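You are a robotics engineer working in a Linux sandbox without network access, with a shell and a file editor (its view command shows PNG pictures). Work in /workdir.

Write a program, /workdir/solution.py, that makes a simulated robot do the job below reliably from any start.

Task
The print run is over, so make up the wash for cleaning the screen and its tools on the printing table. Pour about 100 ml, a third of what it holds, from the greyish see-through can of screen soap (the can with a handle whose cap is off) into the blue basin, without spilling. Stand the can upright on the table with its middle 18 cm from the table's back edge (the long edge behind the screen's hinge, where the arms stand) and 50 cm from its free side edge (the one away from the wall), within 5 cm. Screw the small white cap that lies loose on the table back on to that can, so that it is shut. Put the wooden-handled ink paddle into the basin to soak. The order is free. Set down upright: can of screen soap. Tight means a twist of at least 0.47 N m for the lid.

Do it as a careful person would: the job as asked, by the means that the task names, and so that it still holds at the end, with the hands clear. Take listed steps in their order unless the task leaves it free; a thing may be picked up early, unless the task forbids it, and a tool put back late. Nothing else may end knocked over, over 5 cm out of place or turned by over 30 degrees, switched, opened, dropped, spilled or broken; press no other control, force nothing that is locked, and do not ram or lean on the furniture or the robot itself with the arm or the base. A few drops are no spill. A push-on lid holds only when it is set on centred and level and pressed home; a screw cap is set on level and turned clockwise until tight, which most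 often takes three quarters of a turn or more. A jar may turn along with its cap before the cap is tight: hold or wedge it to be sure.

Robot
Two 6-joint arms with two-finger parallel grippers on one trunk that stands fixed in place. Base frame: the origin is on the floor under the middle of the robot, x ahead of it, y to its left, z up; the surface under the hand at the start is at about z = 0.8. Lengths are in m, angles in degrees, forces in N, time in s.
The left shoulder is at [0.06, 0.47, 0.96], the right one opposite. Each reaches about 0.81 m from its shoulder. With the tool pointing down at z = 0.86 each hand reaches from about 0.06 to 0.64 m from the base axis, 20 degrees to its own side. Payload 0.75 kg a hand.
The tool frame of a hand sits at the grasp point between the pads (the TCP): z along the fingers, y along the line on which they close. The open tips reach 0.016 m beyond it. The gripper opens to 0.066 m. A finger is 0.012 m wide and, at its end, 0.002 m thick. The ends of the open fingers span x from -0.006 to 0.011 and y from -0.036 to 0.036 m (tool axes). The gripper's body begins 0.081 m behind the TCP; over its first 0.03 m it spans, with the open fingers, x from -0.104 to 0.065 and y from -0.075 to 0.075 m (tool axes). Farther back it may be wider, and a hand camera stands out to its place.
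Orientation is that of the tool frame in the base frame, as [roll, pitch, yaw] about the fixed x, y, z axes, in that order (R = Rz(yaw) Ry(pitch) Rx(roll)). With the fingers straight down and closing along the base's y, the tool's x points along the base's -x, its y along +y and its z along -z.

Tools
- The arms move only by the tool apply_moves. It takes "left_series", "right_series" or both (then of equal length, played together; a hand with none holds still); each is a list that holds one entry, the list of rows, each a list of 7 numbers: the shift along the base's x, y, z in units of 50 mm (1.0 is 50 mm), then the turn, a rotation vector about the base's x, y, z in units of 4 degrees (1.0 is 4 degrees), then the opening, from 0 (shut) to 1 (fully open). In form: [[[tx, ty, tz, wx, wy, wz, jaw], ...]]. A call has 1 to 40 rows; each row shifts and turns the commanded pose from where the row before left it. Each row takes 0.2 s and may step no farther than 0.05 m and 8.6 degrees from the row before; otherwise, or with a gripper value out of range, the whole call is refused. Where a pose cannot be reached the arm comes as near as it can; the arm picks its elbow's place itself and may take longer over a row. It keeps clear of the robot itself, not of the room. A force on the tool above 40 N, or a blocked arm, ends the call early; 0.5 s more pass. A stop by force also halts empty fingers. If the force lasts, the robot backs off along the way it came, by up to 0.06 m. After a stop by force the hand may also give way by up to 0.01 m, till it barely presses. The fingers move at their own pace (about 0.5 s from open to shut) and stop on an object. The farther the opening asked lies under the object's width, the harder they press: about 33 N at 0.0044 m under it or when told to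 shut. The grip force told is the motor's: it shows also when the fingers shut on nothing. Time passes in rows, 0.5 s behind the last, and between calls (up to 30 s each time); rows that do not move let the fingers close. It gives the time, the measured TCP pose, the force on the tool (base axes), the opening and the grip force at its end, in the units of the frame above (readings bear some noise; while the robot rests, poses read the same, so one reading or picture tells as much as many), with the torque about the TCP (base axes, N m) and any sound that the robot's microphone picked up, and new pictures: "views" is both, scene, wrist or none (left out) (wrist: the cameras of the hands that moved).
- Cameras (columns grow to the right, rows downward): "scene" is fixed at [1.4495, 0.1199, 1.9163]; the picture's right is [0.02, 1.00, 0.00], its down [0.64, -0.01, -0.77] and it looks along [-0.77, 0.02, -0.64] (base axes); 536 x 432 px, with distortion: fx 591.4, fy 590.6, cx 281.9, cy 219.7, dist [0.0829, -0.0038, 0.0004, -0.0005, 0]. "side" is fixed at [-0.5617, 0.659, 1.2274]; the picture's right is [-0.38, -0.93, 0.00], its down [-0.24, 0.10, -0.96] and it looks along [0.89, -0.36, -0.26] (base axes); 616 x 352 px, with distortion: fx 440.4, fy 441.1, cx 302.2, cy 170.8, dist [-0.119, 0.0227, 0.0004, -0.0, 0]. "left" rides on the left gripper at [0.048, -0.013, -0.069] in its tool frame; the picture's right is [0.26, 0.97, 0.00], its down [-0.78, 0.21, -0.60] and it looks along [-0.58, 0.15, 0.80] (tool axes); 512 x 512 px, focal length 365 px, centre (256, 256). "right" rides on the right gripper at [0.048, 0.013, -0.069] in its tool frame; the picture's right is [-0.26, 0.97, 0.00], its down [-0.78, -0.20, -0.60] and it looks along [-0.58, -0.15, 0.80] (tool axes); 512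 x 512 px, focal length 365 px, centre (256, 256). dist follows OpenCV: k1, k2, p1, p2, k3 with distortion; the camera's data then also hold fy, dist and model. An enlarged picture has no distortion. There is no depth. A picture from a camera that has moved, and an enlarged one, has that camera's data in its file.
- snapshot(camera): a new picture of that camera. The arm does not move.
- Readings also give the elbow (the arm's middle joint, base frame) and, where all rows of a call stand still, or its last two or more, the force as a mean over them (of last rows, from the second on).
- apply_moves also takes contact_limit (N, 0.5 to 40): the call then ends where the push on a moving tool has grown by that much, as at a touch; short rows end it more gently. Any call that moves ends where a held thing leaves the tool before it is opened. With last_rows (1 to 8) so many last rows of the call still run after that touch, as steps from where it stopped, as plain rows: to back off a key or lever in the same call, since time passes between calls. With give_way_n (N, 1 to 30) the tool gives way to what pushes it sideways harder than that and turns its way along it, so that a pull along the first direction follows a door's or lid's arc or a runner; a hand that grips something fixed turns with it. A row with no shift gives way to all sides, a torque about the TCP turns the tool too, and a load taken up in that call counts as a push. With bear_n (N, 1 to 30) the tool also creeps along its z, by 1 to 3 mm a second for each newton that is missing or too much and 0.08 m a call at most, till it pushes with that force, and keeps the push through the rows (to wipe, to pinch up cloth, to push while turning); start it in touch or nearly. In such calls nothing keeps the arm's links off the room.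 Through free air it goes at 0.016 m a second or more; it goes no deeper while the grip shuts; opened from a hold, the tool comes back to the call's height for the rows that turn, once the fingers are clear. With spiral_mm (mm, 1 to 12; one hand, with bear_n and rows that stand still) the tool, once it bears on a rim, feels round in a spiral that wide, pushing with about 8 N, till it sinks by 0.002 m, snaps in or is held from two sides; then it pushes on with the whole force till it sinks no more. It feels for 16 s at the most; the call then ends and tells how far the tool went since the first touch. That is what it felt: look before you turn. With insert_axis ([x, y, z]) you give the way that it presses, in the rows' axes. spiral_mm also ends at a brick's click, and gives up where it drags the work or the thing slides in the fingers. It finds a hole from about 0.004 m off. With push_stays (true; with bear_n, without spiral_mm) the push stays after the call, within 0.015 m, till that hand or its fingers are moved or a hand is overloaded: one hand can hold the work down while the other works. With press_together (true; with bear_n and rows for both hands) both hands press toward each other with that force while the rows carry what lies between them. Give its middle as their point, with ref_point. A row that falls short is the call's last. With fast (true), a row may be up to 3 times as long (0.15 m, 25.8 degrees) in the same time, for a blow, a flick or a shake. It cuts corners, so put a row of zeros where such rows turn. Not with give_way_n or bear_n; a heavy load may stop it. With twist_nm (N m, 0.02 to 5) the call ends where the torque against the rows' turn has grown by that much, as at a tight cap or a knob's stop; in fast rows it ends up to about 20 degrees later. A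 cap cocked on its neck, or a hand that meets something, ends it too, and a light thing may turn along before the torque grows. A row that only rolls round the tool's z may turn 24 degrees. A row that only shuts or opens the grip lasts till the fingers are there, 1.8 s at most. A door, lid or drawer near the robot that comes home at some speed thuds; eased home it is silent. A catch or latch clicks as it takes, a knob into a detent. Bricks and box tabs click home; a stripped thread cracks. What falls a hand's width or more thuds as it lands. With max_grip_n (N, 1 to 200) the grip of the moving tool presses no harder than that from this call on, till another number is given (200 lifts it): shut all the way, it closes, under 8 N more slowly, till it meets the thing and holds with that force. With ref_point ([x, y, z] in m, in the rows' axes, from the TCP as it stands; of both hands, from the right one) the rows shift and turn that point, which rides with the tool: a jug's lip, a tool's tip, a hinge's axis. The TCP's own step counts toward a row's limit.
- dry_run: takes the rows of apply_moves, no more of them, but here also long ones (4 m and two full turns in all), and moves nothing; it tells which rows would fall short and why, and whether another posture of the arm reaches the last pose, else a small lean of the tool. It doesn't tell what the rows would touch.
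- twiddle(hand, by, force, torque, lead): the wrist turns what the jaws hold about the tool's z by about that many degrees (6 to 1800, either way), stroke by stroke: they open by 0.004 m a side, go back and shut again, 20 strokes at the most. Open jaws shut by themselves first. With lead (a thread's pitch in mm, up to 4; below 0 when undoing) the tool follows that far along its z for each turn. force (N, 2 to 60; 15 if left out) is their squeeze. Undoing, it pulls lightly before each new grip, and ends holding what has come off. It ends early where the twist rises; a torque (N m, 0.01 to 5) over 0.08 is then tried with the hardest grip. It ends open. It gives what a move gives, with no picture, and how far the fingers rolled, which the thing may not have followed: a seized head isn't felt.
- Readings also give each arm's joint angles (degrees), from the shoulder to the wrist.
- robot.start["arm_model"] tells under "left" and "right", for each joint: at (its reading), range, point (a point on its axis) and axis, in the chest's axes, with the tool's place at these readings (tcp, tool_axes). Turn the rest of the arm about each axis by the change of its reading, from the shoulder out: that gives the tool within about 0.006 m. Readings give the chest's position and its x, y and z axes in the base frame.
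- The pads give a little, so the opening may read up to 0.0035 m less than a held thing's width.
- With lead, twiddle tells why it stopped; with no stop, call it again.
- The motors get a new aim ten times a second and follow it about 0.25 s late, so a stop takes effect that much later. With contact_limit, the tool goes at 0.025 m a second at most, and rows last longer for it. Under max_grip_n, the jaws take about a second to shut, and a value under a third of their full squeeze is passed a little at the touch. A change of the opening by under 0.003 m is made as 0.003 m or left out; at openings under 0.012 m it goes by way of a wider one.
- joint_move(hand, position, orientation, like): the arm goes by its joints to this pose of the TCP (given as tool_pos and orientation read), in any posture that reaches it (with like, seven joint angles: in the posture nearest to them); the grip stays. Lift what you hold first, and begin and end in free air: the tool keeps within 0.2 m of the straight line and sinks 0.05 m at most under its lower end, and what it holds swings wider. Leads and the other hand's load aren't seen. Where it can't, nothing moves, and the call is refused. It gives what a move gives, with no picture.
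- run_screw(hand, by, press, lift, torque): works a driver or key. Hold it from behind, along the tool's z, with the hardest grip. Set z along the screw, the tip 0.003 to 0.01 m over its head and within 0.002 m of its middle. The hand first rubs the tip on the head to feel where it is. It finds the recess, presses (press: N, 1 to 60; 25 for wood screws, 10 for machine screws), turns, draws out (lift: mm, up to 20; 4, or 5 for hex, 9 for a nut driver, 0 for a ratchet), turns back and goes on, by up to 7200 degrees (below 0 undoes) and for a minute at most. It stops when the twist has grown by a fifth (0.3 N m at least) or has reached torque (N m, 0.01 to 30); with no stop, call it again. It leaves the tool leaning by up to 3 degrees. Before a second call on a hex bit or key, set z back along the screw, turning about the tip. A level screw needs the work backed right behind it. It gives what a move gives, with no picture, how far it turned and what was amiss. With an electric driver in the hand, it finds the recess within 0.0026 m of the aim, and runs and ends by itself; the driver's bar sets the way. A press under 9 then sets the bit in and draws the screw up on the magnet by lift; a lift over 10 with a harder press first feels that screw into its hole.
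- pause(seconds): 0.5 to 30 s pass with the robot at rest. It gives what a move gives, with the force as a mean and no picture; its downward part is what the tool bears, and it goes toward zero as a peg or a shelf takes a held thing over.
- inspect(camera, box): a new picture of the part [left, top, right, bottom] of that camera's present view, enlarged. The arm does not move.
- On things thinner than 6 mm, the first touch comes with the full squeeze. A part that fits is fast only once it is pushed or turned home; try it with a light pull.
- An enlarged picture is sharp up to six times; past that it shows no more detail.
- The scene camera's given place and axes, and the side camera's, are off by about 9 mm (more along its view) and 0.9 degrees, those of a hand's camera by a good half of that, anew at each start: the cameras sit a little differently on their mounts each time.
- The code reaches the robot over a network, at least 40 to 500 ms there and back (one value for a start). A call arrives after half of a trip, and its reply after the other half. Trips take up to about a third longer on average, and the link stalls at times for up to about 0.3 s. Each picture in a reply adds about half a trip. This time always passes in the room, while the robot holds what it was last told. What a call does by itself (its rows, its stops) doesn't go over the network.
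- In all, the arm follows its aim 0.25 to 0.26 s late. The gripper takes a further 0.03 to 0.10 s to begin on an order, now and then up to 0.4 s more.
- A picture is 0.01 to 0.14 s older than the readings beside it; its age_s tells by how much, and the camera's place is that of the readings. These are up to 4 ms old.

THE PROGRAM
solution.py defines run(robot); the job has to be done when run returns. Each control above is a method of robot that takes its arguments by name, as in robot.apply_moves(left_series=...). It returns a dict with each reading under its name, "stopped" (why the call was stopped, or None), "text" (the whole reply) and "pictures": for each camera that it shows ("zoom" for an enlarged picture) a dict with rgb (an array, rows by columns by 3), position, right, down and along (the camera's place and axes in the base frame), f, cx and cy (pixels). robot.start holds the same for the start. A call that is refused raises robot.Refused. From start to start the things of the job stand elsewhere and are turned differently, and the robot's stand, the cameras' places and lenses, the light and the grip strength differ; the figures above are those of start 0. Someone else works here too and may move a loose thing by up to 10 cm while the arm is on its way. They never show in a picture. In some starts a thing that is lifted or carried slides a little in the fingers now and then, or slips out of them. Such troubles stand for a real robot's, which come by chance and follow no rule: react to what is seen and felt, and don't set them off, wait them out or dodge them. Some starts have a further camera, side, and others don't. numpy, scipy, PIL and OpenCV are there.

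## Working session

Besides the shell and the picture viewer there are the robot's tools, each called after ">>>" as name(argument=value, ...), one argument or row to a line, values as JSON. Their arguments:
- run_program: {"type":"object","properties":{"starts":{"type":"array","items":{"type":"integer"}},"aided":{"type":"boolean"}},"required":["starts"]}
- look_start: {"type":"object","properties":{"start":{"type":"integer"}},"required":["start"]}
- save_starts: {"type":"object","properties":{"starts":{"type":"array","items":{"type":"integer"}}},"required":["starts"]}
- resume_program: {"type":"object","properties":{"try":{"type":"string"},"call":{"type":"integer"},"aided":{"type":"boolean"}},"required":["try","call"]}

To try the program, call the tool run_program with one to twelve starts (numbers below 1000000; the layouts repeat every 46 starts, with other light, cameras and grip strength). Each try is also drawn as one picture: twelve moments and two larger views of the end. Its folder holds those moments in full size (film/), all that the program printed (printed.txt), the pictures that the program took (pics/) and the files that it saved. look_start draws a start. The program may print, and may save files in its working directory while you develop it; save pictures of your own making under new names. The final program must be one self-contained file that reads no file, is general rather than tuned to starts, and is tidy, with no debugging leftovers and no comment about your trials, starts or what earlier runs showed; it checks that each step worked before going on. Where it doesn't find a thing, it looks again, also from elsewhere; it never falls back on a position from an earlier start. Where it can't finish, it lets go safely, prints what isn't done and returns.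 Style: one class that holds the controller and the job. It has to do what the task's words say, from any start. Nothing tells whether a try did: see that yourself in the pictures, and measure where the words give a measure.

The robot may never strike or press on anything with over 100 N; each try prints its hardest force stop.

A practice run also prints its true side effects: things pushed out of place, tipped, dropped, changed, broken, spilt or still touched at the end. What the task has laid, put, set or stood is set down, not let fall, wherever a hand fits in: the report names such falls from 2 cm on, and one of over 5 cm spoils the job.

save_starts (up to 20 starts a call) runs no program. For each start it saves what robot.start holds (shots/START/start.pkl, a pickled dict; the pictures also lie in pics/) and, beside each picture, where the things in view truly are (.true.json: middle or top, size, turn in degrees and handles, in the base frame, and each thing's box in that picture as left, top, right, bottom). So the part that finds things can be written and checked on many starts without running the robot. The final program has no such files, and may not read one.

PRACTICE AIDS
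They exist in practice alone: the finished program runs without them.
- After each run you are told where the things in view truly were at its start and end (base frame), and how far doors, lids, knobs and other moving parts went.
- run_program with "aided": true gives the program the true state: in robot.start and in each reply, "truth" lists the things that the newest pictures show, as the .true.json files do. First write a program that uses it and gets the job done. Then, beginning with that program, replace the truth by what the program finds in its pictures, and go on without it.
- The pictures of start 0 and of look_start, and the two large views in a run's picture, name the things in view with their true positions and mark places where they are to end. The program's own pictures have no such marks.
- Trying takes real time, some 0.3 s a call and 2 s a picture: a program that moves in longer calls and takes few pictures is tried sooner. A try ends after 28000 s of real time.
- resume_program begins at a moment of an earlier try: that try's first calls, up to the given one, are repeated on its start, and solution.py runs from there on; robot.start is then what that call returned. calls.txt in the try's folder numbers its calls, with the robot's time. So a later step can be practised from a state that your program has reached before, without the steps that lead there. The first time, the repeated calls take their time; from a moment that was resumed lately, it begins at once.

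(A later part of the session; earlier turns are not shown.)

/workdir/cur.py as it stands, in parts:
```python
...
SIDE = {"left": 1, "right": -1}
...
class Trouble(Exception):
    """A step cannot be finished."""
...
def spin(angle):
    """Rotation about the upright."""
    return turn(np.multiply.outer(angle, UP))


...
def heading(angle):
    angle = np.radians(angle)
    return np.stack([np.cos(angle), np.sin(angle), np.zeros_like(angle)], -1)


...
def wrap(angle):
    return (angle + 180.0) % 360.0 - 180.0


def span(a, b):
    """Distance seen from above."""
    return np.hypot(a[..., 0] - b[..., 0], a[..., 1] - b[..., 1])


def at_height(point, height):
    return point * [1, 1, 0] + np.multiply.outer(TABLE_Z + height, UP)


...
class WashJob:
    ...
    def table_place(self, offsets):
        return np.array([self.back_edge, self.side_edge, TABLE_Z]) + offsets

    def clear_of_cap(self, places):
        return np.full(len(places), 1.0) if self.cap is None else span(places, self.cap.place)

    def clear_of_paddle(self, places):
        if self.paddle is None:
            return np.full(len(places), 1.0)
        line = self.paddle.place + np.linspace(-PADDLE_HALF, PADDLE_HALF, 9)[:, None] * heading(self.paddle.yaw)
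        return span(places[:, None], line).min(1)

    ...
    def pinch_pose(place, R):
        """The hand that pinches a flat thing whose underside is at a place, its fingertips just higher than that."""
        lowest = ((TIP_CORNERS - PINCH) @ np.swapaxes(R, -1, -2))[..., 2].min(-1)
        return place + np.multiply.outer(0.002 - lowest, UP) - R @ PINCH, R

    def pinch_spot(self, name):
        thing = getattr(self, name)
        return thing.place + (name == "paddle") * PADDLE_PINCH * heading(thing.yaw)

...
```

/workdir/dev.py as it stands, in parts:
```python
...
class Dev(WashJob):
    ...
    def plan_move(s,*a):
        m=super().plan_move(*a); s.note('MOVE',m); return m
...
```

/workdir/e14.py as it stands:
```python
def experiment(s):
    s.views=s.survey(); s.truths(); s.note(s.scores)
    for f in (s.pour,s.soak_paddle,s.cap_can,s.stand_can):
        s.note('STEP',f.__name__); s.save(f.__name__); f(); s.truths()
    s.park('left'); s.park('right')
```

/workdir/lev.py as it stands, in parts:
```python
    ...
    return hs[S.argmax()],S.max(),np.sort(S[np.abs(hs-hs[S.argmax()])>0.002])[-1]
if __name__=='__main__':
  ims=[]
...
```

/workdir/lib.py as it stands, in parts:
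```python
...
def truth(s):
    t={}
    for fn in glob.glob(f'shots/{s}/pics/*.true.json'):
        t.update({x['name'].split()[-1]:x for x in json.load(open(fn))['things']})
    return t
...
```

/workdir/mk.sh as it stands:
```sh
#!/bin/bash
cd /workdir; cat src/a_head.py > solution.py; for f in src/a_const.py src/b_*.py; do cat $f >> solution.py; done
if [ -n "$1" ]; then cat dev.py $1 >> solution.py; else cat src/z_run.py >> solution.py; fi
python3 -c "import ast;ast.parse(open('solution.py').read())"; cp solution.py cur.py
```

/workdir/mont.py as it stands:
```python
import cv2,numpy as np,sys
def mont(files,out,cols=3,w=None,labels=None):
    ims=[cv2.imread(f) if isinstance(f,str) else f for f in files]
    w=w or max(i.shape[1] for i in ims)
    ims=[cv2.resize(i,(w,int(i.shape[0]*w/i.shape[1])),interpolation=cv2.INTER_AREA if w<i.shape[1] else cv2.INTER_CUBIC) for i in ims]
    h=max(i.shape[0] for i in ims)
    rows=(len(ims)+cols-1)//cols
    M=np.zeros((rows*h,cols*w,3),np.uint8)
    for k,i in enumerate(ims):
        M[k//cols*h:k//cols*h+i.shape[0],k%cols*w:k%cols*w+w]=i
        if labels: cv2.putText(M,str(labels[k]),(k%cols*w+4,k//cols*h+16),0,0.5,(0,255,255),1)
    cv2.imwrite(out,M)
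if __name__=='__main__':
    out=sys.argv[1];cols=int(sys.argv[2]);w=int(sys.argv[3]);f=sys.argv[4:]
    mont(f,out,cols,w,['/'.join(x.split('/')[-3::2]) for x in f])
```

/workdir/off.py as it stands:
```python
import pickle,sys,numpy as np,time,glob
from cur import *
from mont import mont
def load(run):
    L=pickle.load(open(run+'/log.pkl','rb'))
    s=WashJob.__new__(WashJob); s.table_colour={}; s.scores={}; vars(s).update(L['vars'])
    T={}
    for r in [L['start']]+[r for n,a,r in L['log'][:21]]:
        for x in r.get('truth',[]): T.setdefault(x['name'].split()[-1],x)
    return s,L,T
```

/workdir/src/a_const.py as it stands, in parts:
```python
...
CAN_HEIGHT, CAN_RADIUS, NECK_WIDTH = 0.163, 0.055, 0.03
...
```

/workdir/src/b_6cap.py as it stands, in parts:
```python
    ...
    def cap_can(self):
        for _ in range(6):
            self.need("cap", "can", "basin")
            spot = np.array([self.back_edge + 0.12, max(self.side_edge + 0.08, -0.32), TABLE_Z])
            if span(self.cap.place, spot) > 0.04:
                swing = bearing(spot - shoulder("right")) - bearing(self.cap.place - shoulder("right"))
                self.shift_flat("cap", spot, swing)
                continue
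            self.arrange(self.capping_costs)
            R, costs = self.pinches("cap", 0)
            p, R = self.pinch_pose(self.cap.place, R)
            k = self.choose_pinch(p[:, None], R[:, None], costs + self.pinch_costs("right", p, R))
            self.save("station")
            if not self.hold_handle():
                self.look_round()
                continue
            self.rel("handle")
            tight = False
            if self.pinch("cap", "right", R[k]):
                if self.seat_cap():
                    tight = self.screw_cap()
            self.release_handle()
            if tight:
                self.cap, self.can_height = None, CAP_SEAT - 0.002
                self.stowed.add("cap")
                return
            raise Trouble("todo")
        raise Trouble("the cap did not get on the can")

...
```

```bash
cd /workdir && cat > q21.py <<'E'
from off import *
from lib import truth
class Sim(WashJob):
    def __init__(s,st,rng=None):
        s.error={h:(np.zeros(3),np.eye(3)) for h in SIDE}; s.out=[]; s.stowed=set(); s.can_height=CAN_HEIGHT; s.scores={}; s.rng=rng
        T=truth(st); k=T['table']['top']; s.back_edge=k[0]-.125; s.side_edge=k[1]-.6; s.basin=at_height(np.array(T['basin']['centre']),0)
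        t=T['soap']; s.can=SimpleNamespace(place=at_height(np.array(t['centre'])-0.0145*heading(t['yaw']),0),yaw=t['yaw'])
        s.paddle=SimpleNamespace(place=at_height(np.array(T['paddle']['centre']),0),yaw=T['paddle']['yaw']); s.cap=SimpleNamespace(place=s.table_place(np.array([.15,.36,0])),yaw=0)
        s.moves=0
        if rng:
            for _ in range(200):
                th=getattr(s,rng.choice(['can','cap','paddle'])); old=th.place; th.place=old+rng.uniform(.05,.1)*heading(rng.uniform(0,360))
                if s.back_edge+.02<th.place[0]<s.back_edge+.26 and span(s.can.place,s.basin)>.21 and s.clear_of_cap(s.can.place[None])>.075 and s.clear_of_paddle(s.can.place[None])>.065 and s.clear_of_paddle(s.cap.place[None])>.04 and s.clear_of_paddle(s.basin[None])>.14: break
                th.place=old
    def note(s,*a): pass
    def save(s,*a): pass
    def rel(s,*a): pass
    def arrange(s,wanted,hands=tuple(SIDE)):
        for i in range(10):
            m=s.plan_move(wanted,hands)
            if m is None: return
            s.out.append('%s%d/%d'%(m[0][0],m[2],m[4])); s.can.place=m[3]+np.r_[np.random.randn(2)*.003,0]; s.can.yaw+=m[4]+np.random.randn()*2; s.moves+=1
        raise Trouble('too many')
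    def pinch(s,name,hand,R):
        th=getattr(s,name); p,R=s.pinch_pose(s.pinch_spot(name),R); s.pinched=SimpleNamespace(place=R.T@(th.place-p),axes=R.T@spin(th.yaw)); s.out.append('%s-%s%d'%(name,hand[0],round(np.degrees(np.arccos(-R[2,2]))))); return True
    def follow(s,*a,**k): return True
    def holds(s,h): return True
    def lay(s,name,hand,place,yaw): setattr(s,name,SimpleNamespace(place=place,yaw=yaw*(name=='paddle')))
    def sink_paddle(s,yaw): s.out.append('yaw%d'%yaw); return True
    def hold_handle(s): s.out.append('st(%.2f,%.2f) %d'%(*s.can.place[:2],wrap(s.can.yaw))); return True
    def seat_cap(s): return True
    def screw_cap(s): return True
    def release_handle(s): pass
    def look_round(s): raise Trouble('look round')
if __name__=='__main__':
  tot=0; seed=int(sys.argv[1]) if len(sys.argv)>1 else 0
  for st in range(46):
    s=Sim(st,np.random.default_rng(st+100*seed) if seed else None); t0=time.time()
    try:
        for f in(s.plan_pour,s.soak_paddle,s.cap_can,s.stand_can): f(); s.out.append('|')
    except Trouble as e: s.out.append('FAIL '+str(e))
    tot+=s.moves
    if not seed or 'FAIL' in s.out[-1] or s.moves>9: print(st,s.moves,' '.join(s.out),round(time.time()-t0))
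  print(tot/46)
E
time python3 q21.py
```

```text
0 5 l3/30 | l3/0 paddle-l0 yaw300 | cap-r8 l3/-75 r4/-30 st(0.35,-0.10) 83 cap-r0 | r5/0 | 3
1 6 l3/15 | l3/0 paddle-l0 yaw285 | cap-r0 l3/0 l4/0 r1/-120 st(0.34,-0.13) 90 cap-r0 | r5/0 | 4
2 5 l3/-15 | l3/0 paddle-l23 yaw255 | cap-r8 l3/-30 r1/-135 st(0.40,-0.15) 94 cap-r0 | r5/0 | 3
3 8 l3/-30 l4/-30 l4/-60 | paddle-l15 yaw255 | l5/15 cap-r15 l5/0 l5/0 r3/75 st(0.41,-0.14) 76 cap-r0 | r5/0 | 4
4 6 r3/-105 | paddle-l0 yaw75 | r3/-15 cap-r0 l1/30 l1/30 l3/60 st(0.34,-0.07) 64 cap-r0 | r5/0 | 4
5 7 r5/-15 r5/-15 | paddle-l30 yaw45 | r5/0 cap-r15 l3/15 l4/30 r4/45 st(0.40,-0.15) 76 cap-r0 | r5/0 | 4
6 6 l1/-75 | paddle-l23 yaw270 | cap-r23 l4/0 l5/15 r4/0 r1/90 st(0.39,-0.13) 89 cap-r0 | r5/0 | 4
7 4 | paddle-l15 yaw255 | cap-r8 l3/-45 r3/-90 r1/-45 st(0.39,-0.16) 87 cap-r0 | r5/0 | 3
8 8 l3/0 l3/0 | l3/15 paddle-l0 yaw270 | cap-r8 l3/0 r3/-90 r1/-45 r1/0 st(0.39,-0.16) 88 cap-r0 | r5/0 | 4
9 7 l3/15 l5/0 l5/0 | l5/15 paddle-l30 yaw240 | cap-r8 l5/-30 r1/-165 st(0.40,-0.15) 105 cap-r0 | r5/0 | 3
10 5 l5/-30 | paddle-l0 yaw45 | cap-r15 l4/0 l4/15 r1/75 st(0.35,-0.10) 71 cap-r0 | r5/0 | 4
11 4 | paddle-l0 yaw45 | l5/0 cap-r15 l4/-30 r1/-150 st(0.35,-0.16) 90 cap-r0 | r5/0 | 3
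12 6 r5/-30 | r4/0 paddle-l23 yaw255 | r5/15 cap-r0 r5/0 r1/90 st(0.35,-0.12) 80 cap-r0 | r5/0 | 4
13 5 l5/0 | paddle-l0 yaw45 | cap-r23 l5/15 r4/0 r1/120 st(0.35,-0.12) 89 cap-r0 | r5/0 | 4
14 4 | paddle-l15 yaw30 | l5/0 cap-r8 l5/0 r1/135 st(0.35,-0.10) 70 cap-r0 | r5/0 | 3
15 4 l3/0 | paddle-l0 yaw270 | cap-r15 l5/0 r3/-75 st(0.47,-0.18) 141 cap-r0 | r5/-15 | 3
16 3 | paddle-l0 yaw30 | cap-r0 l5/-15 r3/-75 st(0.45,-0.17) 134 cap-r0 | r5/0 | 3
17 3 | paddle-l23 yaw225 | r3/15 cap-r0 r1/135 st(0.35,-0.15) 65 cap-r0 | r5/0 | 2
18 5 l1/-75 | paddle-l8 yaw45 | cap-r15 l4/0 l4/-15 r1/105 st(0.35,-0.11) 80 cap-r0 | r5/0 | 3
19 4 l1/90 | l3/0 paddle-l0 yaw45 | cap-r8 l3/-75 st(0.35,-0.08) 101 cap-r0 | r5/0 | 3
20 6 r5/15 l1/75 | l3/0 paddle-l0 yaw45 | cap-r8 l3/-75 r4/-15 st(0.35,-0.10) 91 cap-r0 | r5/0 | 3
21 5 r3/15 | l3/0 paddle-l15 yaw270 | cap-r0 l3/-30 r3/-75 st(0.37,-0.15) 93 cap-r0 | r5/0 | 3
22 4 l3/0 | paddle-l0 yaw30 | cap-r0 l3/-30 r1/-150 st(0.35,-0.15) 97 cap-r0 | r5/0 | 3
23 6 l3/15 | l3/0 paddle-l0 yaw45 | cap-r8 l3/-15 r3/-75 r4/0 st(0.39,-0.16) 97 cap-r0 | r5/0 | 4
24 7 r5/-15 r3/-105 | r1/0 paddle-l23 yaw240 | r3/-15 cap-r0 l1/75 r5/30 st(0.35,-0.15) 61 cap-r0 | r5/0 | 3
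25 7 r5/-75 | paddle-l0 yaw270 | r5/15 cap-r23 l4/0 l4/15 r1/75 st(0.40,-0.13) 80 cap-r0 | r5/0 l3/0 | 4
26 5 | l5/0 paddle-l23 yaw345 | cap-r8 l4/0 l4/0 r1/105 st(0.35,-0.10) 76 cap-r0 | r5/0 | 4
27 11 r5/-30 r5/-15 r4/-15 r5/-15 l5/-45 | paddle-l15 yaw75 | cap-r8 l5/15 l4/-15 l4/-15 r4/0 r1/105 st(0.35,-0.11) 82 cap-r0 | r5/0 | 7
28 6 l5/-60 | l4/0 paddle-l8 yaw270 | cap-r15 l4/0 r5/0 r1/105 st(0.40,-0.16) 95 cap-r0 | r5/0 | 4
29 5 l3/0 | l3/0 paddle-l15 yaw255 | cap-r0 l3/-15 r3/-75 st(0.39,-0.15) 95 cap-r0 | r5/0 | 4
30 6 l4/-15 | paddle-l0 yaw60 | l5/30 cap-r8 l4/0 l4/0 r1/105 st(0.35,-0.12) 84 cap-r0 | r5/0 | 4
31 5 l3/30 | l3/0 paddle-l0 yaw75 | cap-r8 l3/0 r1/-105 st(0.35,-0.12) 100 cap-r0 | r5/0 | 3
32 4 | paddle-l15 yaw270 | cap-r15 l3/15 l4/15 r1/90 st(0.40,-0.14) 78 cap-r0 | r5/0 | 3
33 6 r5/-30 r4/-15 r5/-60 | paddle-l15 yaw45 | r3/15 cap-r0 l3/60 st(0.35,-0.07) 56 cap-r0 | r5/0 | 4
34 5 | paddle-l0 yaw60 | cap-r15 l5/15 l4/15 r4/15 r1/90 st(0.35,-0.10) 74 cap-r0 | r5/0 | 4
35 5 r5/45 | paddle-l23 yaw255 | cap-r8 l5/0 r4/15 r1/105 st(0.35,-0.11) 83 cap-r0 | r5/0 | 4
36 5 r5/0 r1/-105 | paddle-l30 yaw210 | r4/30 cap-r8 l3/45 st(0.35,-0.10) 59 cap-r0 | r5/0 | 3
37 5 l1/-90 | r3/0 paddle-l15 yaw225 | r3/15 cap-r0 l3/60 st(0.35,-0.09) 61 cap-r0 | r5/0 | 3
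38 6 r5/0 r1/-105 | r4/0 paddle-l15 yaw240 | r4/30 cap-r23 l3/60 st(0.35,-0.07) 67 cap-r0 | l3/0 | 3
39 5 | paddle-l0 yaw30 | r3/30 cap-r15 l1/60 l3/75 r1/30 st(0.35,-0.12) 86 cap-r0 | r5/0 | 3
40 4 l3/45 | l3/0 paddle-l0 yaw45 | cap-r8 l3/-75 st(0.35,-0.06) 105 cap-r0 | l3/15 | 3
41 6 l1/-60 l5/0 | paddle-l0 yaw45 | cap-r8 l4/0 l4/15 r1/90 st(0.35,-0.12) 86 cap-r0 | r5/0 | 4
42 5 l3/0 | paddle-l15 yaw270 | cap-r15 l3/-45 l5/0 r1/-135 st(0.40,-0.16) 97 cap-r0 | r5/0 | 4
43 4 r1/-60 r5/0 | r5/0 paddle-r0 paddle-l30 yaw225 | r4/15 cap-r0 FAIL there is no way to move the can to where it is needed 2
44 4 l3/0 | paddle-l0 yaw60 | cap-r15 l3/-30 r1/-135 st(0.35,-0.13) 97 cap-r0 | r5/-15 | 3
45 6 r5/-15 | paddle-l30 yaw240 | r4/15 cap-r0 l4/-30 l4/15 r1/90 st(0.35,-0.15) 71 cap-r0 | r5/0 | 3
5.391304347826087
real	2m40.962s
user	2m26.212s
sys	0m14.822s
```

```bash
cd /workdir && sed -i 's/max(self.side_edge + 0.08, -0.32)/max(self.side_edge + 0.08, -0.38)/' src/b_6cap.py && ./mk.sh e14.py && sed -i 's/for st in range(46):/for st in (map(int,sys.argv[2:]) if sys.argv[2:] else range(46)):/' q21.py && python3 q21.py 0 43 2 12
```

```text
43 5 r1/-60 | r4/0 paddle-r0 paddle-l30 yaw225 | r4/15 cap-r0 r1/90 st(0.40,-0.21) 92 cap-r0 | r5/0 | 3
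2 5 l3/-15 | l3/0 paddle-l23 yaw255 | cap-r8 l3/-30 r1/-135 st(0.40,-0.21) 96 cap-r0 | r5/0 | 3
12 6 r5/-30 | r4/0 paddle-l23 yaw255 | r5/15 cap-r0 r5/0 r1/90 st(0.35,-0.12) 74 cap-r0 | r4/0 | 4
0.34782608695652173
```

>>> run_program(
  starts=[0,7],
  aided=true,
)

```text
start 0: the program ran to its end; ended at 540 s after 291 calls; force stops 0; side effects: ink paddle was let fall 3 cm into its place; picture: runs/019_start0/film.png
truly, at the start (base frame, m): can of screen soap middle [0.466, 0.038, 0.881], turned 152.0 degrees; blue basin middle [0.418, 0.407, 0.856], turned -77.0 degrees; back strip of the printing table top [0.395, 0.18, 0.8], turned 90.0 degrees; ink paddle middle [0.322, 0.0, 0.806], turned -101.0 degrees; lid middle [0.42, -0.06, 0.808], turned 90.0 degrees
truly, at the end (base frame, m): can of screen soap middle [0.441, 0.081, 0.881], turned 97.0 degrees; blue basin middle [0.417, 0.408, 0.856], turned -77.0 degrees; back strip of the printing table top [0.395, 0.18, 0.8], turned 90.0 degrees; ink paddle middle [0.416, 0.406, 0.812], turned -59.0 degrees

start 7: the program ran to its end; ended at 489 s after 243 calls; force stops 0; side effects: ink paddle was let fall 3 cm into its place; picture: runs/019_start7/film.png
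truly, at the start (base frame, m): can of screen soap middle [0.485, 0.089, 0.881], turned -91.0 degrees; blue basin middle [0.41, 0.428, 0.856], turned 18.0 degrees; back strip of the printing table top [0.395, 0.18, 0.8], turned 90.0 degrees; ink paddle middle [0.312, -0.014, 0.806], turned 84.0 degrees
truly, at the end (base frame, m): can of screen soap middle [0.451, 0.078, 0.881], turned 90.0 degrees; blue basin middle [0.41, 0.428, 0.856], turned 18.0 degrees; back strip of the printing table top [0.395, 0.18, 0.8], turned 90.0 degrees; ink paddle middle [0.408, 0.428, 0.812], turned -107.0 degrees
```

```bash
cd /workdir && grep -vE " look | top |letgo|CHECK|MOVE None" runs/019_start0/notes.txt | sed -E 's/np\.(float|int)[0-9]+//g; s/array//g; s/namespace//' | cut -c1-330
```

```text
[20 31] ERR basin [-1 -4] can (([-1, -1]), -4) at [0.4788 0.0312 0.8   ] 152.0 tilt 0 pad (([ 0, -3]), -1) cap [ 0 -5]
[20 31] {'basin': (0.8648804464129066), 'can': (6.1693), 'paddle': (0.874336838722229), 'cap': (0.9073055982589722)}
[20 31] STEP pour
[20 31] MOVE ('left', (345), (3), ([0.428, 0.076, 0.8  ]), (30))
[28 53] TAKE True left p [0.4812 0.0269 0.9621] lag [ 0.9  2.5 -0. ] [1.2 0.6 0.6] F [-3.1, 4.4, 2.5] T [-0.25, -0.28, -0.22] w 0.0307 33.2 q [-54  32  71  35  48 123]
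[46 88] TAKE True left p [0.4239 0.0801 0.9537] lag [-2.1  0.7  1.3] [ 1.3 -0.   0.4] F [3.5, -1.0, 5.5] T [0.07, 0.09, -0.38] w 0.0294 33.9 q [-25  41  77 -75  86 -62]
[47 88] slide -0.0007 ((0.6290229), ([0.0839, 0.1483, 0.7181])) 0.0294
[54 106] basin [0.417 0.4   0.8  ] 0.6649
[55 106] slide 0.0007 ((0.76185805), ([-1.0839, -0.6483, -0.7181])) 0.0294
[59 114] pool 76 74.1 74 0.0 0 0.0291
[61 115] pool 78 76.2 76 0.0 0 0.0291
[63 116] pool 80 78.2 78 0.0 0 0.0291
[65 118] pool 82 79.9 80 0.0 0 0.0291
[67 120] pool 84 82.1 82 0.0 0 0.0291
[69 121] pool 86 84.1 84 0.0 0 0.0291
[71 123] pool 88 86.2 86 0.0 0 0.0291
[73 124] pool 90 87.9 88 5.5 0 0.0291
[81 132] pool 92 90.0 90 45.0 17 0.0291
[89 139] pool 94 91.9 91 78.0 50 0.0291
[97 147] pool 96 94.3 94 97.5 78 0.0291
[105 154] pool 97 95.2 95 108.5 97 0.0291
[117 184] ERR basin [-1 -4] can (([ 0, -4]), 0) at [0.4225 0.085  0.8   ] -176.0 tilt 0 pad (([ 0, -3]), -1) cap [ 0 -5]
[117 184] STEP soak_paddle
[117 184] MOVE ('left', (0), (3), ([0.508, 0.116, 0.8  ]), (0))
[130 208] TAKE True left p [0.4227 0.0839 0.9601] lag [-1.3  2.7 -7.9] [1.9 1.9 0.5] F [-2.6, 3.7, 0.6] T [0.12, -0.1, -0.1] w 0.0302 33.6 q [-59  22  87  43  56 101]
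[143 234] sight paddle (place=([ 0.3222, -0.0056,  0.8   ]), yaw=(259)) 0.701
[145 238] sight paddle (place=([ 0.321 , -0.0068,  0.8   ]), yaw=(258)) 0.6689
[162 272] ERR basin [ 0 -5] can (([ 1, -3]), 0) at [0.5055 0.116  0.8   ] -176.0 tilt 0 pad None cap [-408 -637]
[162 272] STEP cap_can
[165 281] sight cap (place=([ 0.42  , -0.0642,  0.8   ]), yaw=0) 0.9347
[167 285] sight cap (place=([ 0.42  , -0.0642,  0.8   ]), yaw=0) 0.9232
[184 313] MOVE ('left', (30), (3), ([ 0.368, -0.064,  0.8  ]), (-75))
[194 334] TAKE True left p [0.5065 0.1128 0.9624] lag [-2.   0.4 -7.5] [1.  2.2 0.5] F [-10.4, 14.2, 0.7] T [-0.08, -0.25, -0.15] w 0.0299 32.7 q [-52  40  57  41  79  92]
[204 352] MOVE ('right', (120), (4), ([ 0.348, -0.084,  0.8  ]), (-15))
[216 377] TAKE True right p [ 0.3657 -0.0557  0.9539] lag [-1.8 -4.   3.3] [-1.2 -0.1 -1.2] F [-14.6, -9.2, 0.5] T [0.1, -0.07, -0.27] w 0.0299 32.9 q [33 30 87 69 72 66]
[236 414] REL handle lid-axis [  45.7 -255.6    8. ] tilt 0 can yaw 95.0 0 [ 0.3443 -0.0824  0.8   ] rel -32.0
[236 414]  right p [ 0.2723 -0.4512  1.1254] lag [ 2.3 -1.2  5.4] [ 1.1  0.4 -0.2] F [4.9, 0.3, 0.4] T [0.07, -0.15, -0.06] w 0.0658 0.0 q [  0 -24  99   6 105   4]
[236 414]  left p [ 0.3389 -0.0357  0.9355] lag [-1.6  1.9 -1.7] [1.8 0.6 0.6] F [-3.1, 5.1, 4.4] T [0.07, 0.03, -0.12] w 0.0161 33.2 q [ -50   27  108 -127   40  -36]
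[238 416] sight cap (place=([ 0.3892, -0.3436,  0.8   ]), yaw=0) 0.9169
[240 420] sight cap (place=([ 0.3892, -0.3436,  0.8   ]), yaw=0) 0.8915
[247 432] inhand [ 0.0011 -0.0001  0.0024] [ 0.0019 -0.      0.0032] 0.47751245
[256 442] REL over lid-axis [  0.7  -0.6 175. ] tilt 0 can yaw 95.0 0 [ 0.3443 -0.0834  0.8   ] rel -107.0
[256 442]  right p [ 0.3448 -0.0896  0.9862] lag [-1.4 -2.3  1.9] [-1.4 -0.6  0.1] F [-10.0, -11.4, -6.3] T [0.31, -0.34, -0.04] w 0.0364 33.0 q [ 52  23  72   5  83 126]
[256 442]  left p [ 0.339  -0.0367  0.9354] lag [-1.5  0.9 -1.8] [1.7 0.6 0.7] F [-1.0, 2.2, 2.9] T [0.02, -0.02, -0.04] w 0.0161 32.7 q [ -50   27  108 -127   41  -36]
[257 452]   ! apply_moves stopped in row 10 (right hand): it sank and bears again, or is held from two sides; the commanded pose is now the measured one ['the right tool went since the first touch: [-0.002, -0.0016, -0.0094]', 'stopped in row 10 (right hand): it sank and bears again, or is held from two sides; the commanded pose
[258 452] REL on lid-axis [  0.7  -0.6 162. ] tilt 0 can yaw 95.0 0 [ 0.3433 -0.0844  0.8   ] rel -107.0
[258 452]  right p [ 0.3438 -0.0905  0.9724] lag [0. 0. 0.] [0. 0. 0.] F [8.4, 9.9, 9.3] T [-0.4, 0.3, 0.05] w 0.0364 32.9 q [ 52  23  75   5  80 126]
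[258 452]  left p [ 0.3383 -0.0375  0.9352] lag [-2.2  0.1 -2. ] [1.7 0.6 0.5] F [0.3, 0.2, -2.4] T [-0.5, -0.03, -0.17] w 0.0161 32.6 q [ -51   27  108 -127   41  -36]
[258 452] seat [ 0.3433 -0.0895  0.97  ]
[259 482]   ! twiddle the arm has no room for the strokes ['fingers rolled: 33.0', 'strokes: 4', 'stopped: the arm has no room for the strokes']
[260 482] REL twiddled lid-axis [ -0.5  -0.6 161. ] tilt 0 can yaw 96.0 0 [ 0.3435 -0.0854  0.8   ] rel -138.0
[260 482]  right p [ 0.3423 -0.0913  0.9715] lag [-1.6 -0.9 -0.3] [ -2.5   4.9 -49.8] F [4.0, 7.2, 4.3] T [-0.31, 0.23, 0.13] w 0.0364 22.7 q [ 52  23  75   6  80 175]
[260 482]  left p [ 0.3378 -0.038   0.9355] lag [-2.7 -0.4 -1.7] [1.9 0.5 0.5] F [-0.3, -0.5, -0.7] T [-0.11, 0.02, -0.01] w 0.0161 32.5 q [ -51   27  108 -127   40  -36]
[262 485]   ! apply_moves None ['right hand out of reach, approached as far as the arm can: row 2 (row 2: joint 6 at its end (1 is at the shoulder); short by 0.008 m and 1.0 degrees)']
[265 492] ERR basin [ 0 -5] can (([ 2, -3]), 0) at [ 0.3435 -0.0854  0.8   ] 96.0 tilt 0 pad None cap None
[265 492] STEP stand_can
[265 492] MOVE ('right', (90), (5), ([0.448, 0.056, 0.8  ]), (0))
[280 517] TAKE True right p [ 0.3439 -0.0887  0.96  ] lag [-0.1  0.3 -2. ] [0.4 1.4 0.4] F [6.0, 2.9, -1.7] T [0.08, -0.09, 0.18] w 0.0341 33.2 q [ 32  15 123 112  56  38]
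[290 534] ERR basin [ 0 -5] can (([ 1, -3]), 1) at [0.4428 0.0666 0.8   ] 97.0 tilt 0 pad None cap None
```

View /workdir/runs/019_start0/film.png

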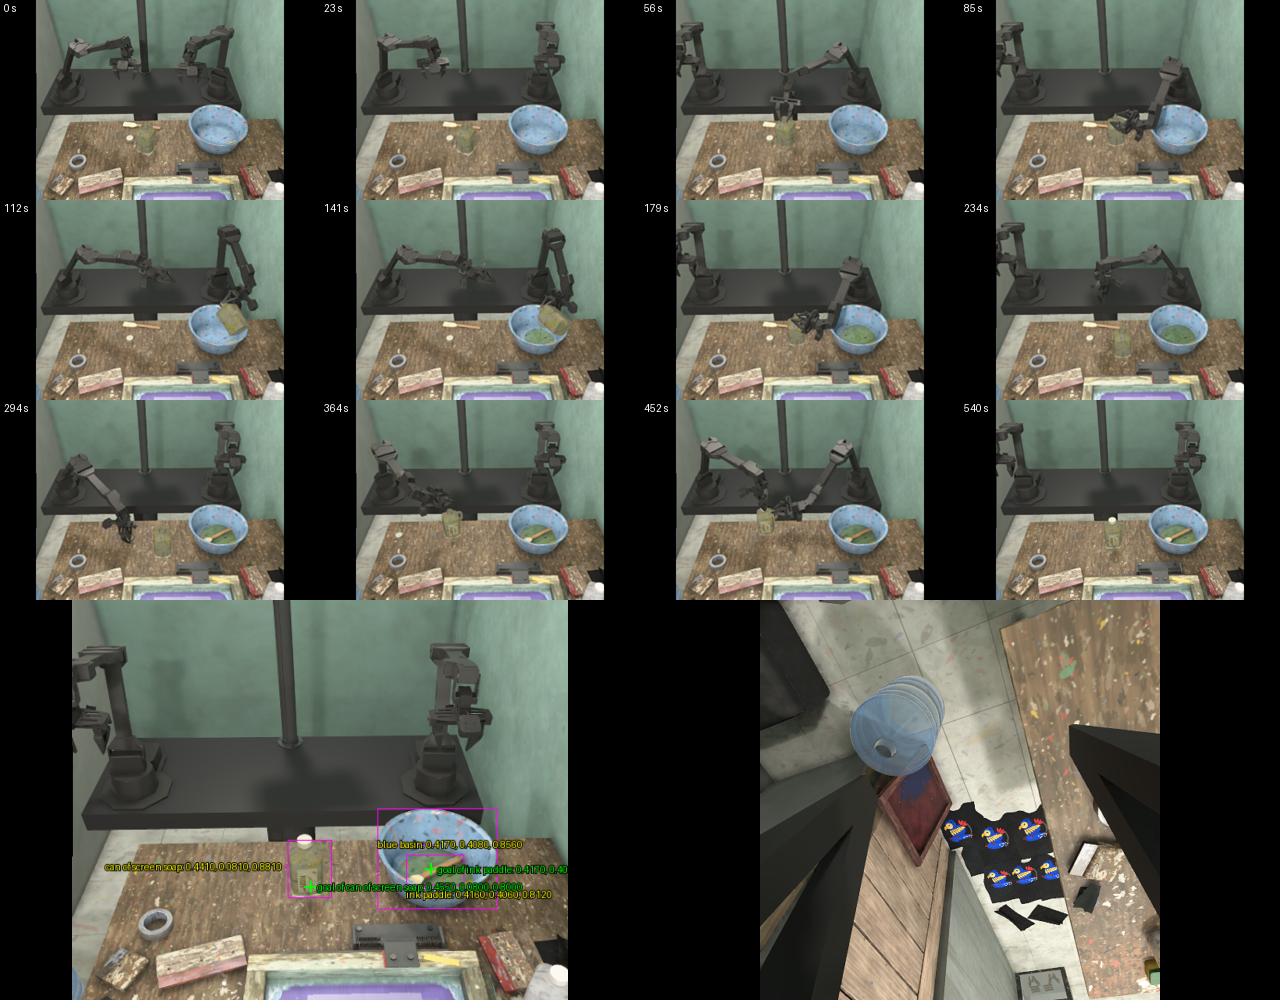

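```bash
cd /workdir && cat > n.sh <<'E'
#!/bin/bash
# n.sh run pattern width
grep -E "$2" /workdir/runs/$1/notes.txt | sed -E 's/np\.(float|int)[0-9]+//g; s/array//g; s/namespace//; s/ +/ /g' | cut -c1-${3:-200}
E
chmod +x n.sh; ./n.sh 019_start7 'REL|twiddle|seat|inhand|CHECK|pool (9|1)|\]  (right|left) p' 260; ./n.sh 019_start0 CHECK; grep -n twiddle runs/019_start0/calls.txt; python3 - <<'E'
import pickle,sys
sys.path.insert(0,'/workdir')
from off import *
L=pickle.load(open('runs/019_start0/log.pkl','rb'))
for n,a,r in L['log']:
    if n=='twiddle': print({k:v for k,v in r.items() if not k.startswith(('left','right','chest','truth'))})
E
```

```text
[20 30] CHECKPOINT pour 20
[59 93] pool 90 88.1 85 0.0 0 0.0297
[61 94] pool 92 90.2 87 5.0 0 0.0297
[69 102] pool 94 92.1 89 54.5 24 0.0297
[79 111] pool 96 94.1 91 84.0 58 0.0297
[83 115] pool 97 95.2 92 84.0 59 0.0297
[87 118] pool 98 96.5 94 84.0 78 0.0297
[91 122] pool 99 97.4 95 84.5 91 0.0297
[95 125] pool 100 98.5 96 84.0 107 0.0297
[107 154] CHECKPOINT soak_paddle 107
[130 203] CHECKPOINT cap_can 130
[187 310] CHECKPOINT station 187
[196 330] REL handle lid-axis [ 44. -155.5 8. ] tilt 0 can yaw 90.0 0 [ 0.348 -0.1845 0.8 ] rel -27.0
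[196 330] right p [ 0.2717 -0.4528 1.118 ] lag [ 1.7 -2.8 -2. ] [-0.3 0.1 0. ] F [4.0, 1.0, 2.6] T [-0.04, -0.03, -0.04] w 0.0659 0.1 q [ 5 -28 105 -1 101 8]
[196 330] left p [ 0.3471 -0.133 0.9356] lag [-2.3 1.9 -4.3] [1.7 0.2 0.3] F [-6.4, 12.7, 3.3] T [-0.33, 0.12, -0.3] w 0.0162 32.9 q [ -55 42 80 -111 36 -57]
[207 348] inhand [0.004 0.0019 0.0006] [0.0034 0.0001 0.0023] 0.45496023
[215 357] REL over lid-axis [ -1. -1.5 174. ] tilt 1 can yaw 90.0 0 [ 0.348 -0.1855 0.8 ] rel -42.0
[215 357] right p [ 0.3469 -0.1887 0.983 ] lag [ 1.6 -1.5 -1.2] [-1.1 0.3 0.1] F [0.9, 1.2, 2.6] T [0.09, -0.2, 0.03] w 0.0365 33.0 q [ 45 9 93 -1 78 138]
[215 357] left p [ 0.3475 -0.1339 0.9356] lag [-1.9 1. -4.3] [1.6 0.2 0.3] F [-1.4, 2.4, 2.5] T [0.05, -0.17, 0.01] w 0.0162 33.3 q [ -55 42 80 -111 36 -57]
[217 367] REL on lid-axis [ 0.7 -0.5 162. ] tilt 0 can yaw 91.0 0 [ 0.3483 -0.1855 0.8 ] rel -43.0
[217 367] right p [ 0.3483 -0.1878 0.9706] lag [0. 0. 0.] [0. 0. 0.] F [0.5, 2.1, 2.8] T [-0.23, 0.11, -0.03] w 0.0362 32.8 q [ 44 10 94 0 76 137]
[217 367] left p [ 0.3474 -0.1341 0.9354] lag [-2. 0.8 -4.5] [1.6 0.6 0.5] F [-2.0, 0.8, -0.7] T [-0.22, -0.04, 0.03] w 0.0162 33.0 q [ -55 42 80 -111 36 -57]
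[217 367] seat [ 0.3502 -0.1838 0.9701]
[217 367] CHECKPOINT seated 217
[218 436] ! twiddle None ['fingers rolled: 29.0', 'strokes: 3']
[219 436] REL twiddled lid-axis [ -0.3 -0.5 161. ] tilt 0 can yaw 91.0 0 [ 0.3493 -0.1855 0.8 ] rel -70.0
[219 436] right p [ 0.347 -0.1886 0.9608] lag [ -0.2 -0.2 -10.7] [ 0.2 1. -10.3] F [0.4, 0.5, 3.2] T [-0.14, -0.04, 0.09] w 0.0659 0.1 q [ 44 11 95 1 74 147]
[219 436] left p [ 0.3477 -0.1337 0.9355] lag [-1.7 1.2 -4.4] [1.8 0.6 0.5] F [0.5, -0.1, -0.8] T [0.01, 0.02, 0.05] w 0.0162 33.1 q [ -55 42 80 -110 36 -58]
[224 447] CHECKPOINT stand_can 224
[20 31] CHECKPOINT pour 20
[117 184] CHECKPOINT soak_paddle 117
[162 272] CHECKPOINT cap_can 162
[227 393] CHECKPOINT station 227
[258 452] CHECKPOINT seated 258
[265 492] CHECKPOINT stand_can 265
259:259 481.7 s twiddle
{'stopped': 'the arm has no room for the strokes', 'text': 'time_s: 481.7\nleft_tool_pos: [0.337, -0.0324, 0.9326]\nleft_orientation: [178.9, -74.5, -82.1]\nleft_ft_force: [-0.3, -0.5, -0.7]\nleft_ft_torque: [-0.11, 0.02, -0.01]\nleft_gripper_width: 0.0161\nleft_finger_force: 32.5\nleft_joint angles: [50.8, 27.4, 0.0, 107.9, 127.1, 40.3, 35.9]\nleft_elbow: [0.1809, 0.3221, 1.1991]\nright_tool_pos: [0.3378, -0.0859, 0.9743]\nright_orientation: [-174.1, -2.1, 55.1]\nright_ft_force: [4.0, 7.2, 4.3]\nright_ft_torque: [-0.31, 0.23, 0.13]\nright_gripper_width: 0.0364\nright_finger_force: 22.7\nright_joint angles: [51.6, 22.6, 0.0, 75.3, 6.1, 80.4, 175.4]\nright_elbow: [0.1659, -0.3369, 1.214]\nchest position: [0.0, -0.0002, 0.9601]\nchest axes: [[1.0, 0.0, 0.0], [0.0, 1.0, 0.0], [0.0, 0.0, 1.0]]\nfingers rolled: 33.0\nstrokes: 4\nstopped: the arm has no room for the strokes', 'time_s': 481.7, 'fingers rolled': 33.0, 'strokes': 4}
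```

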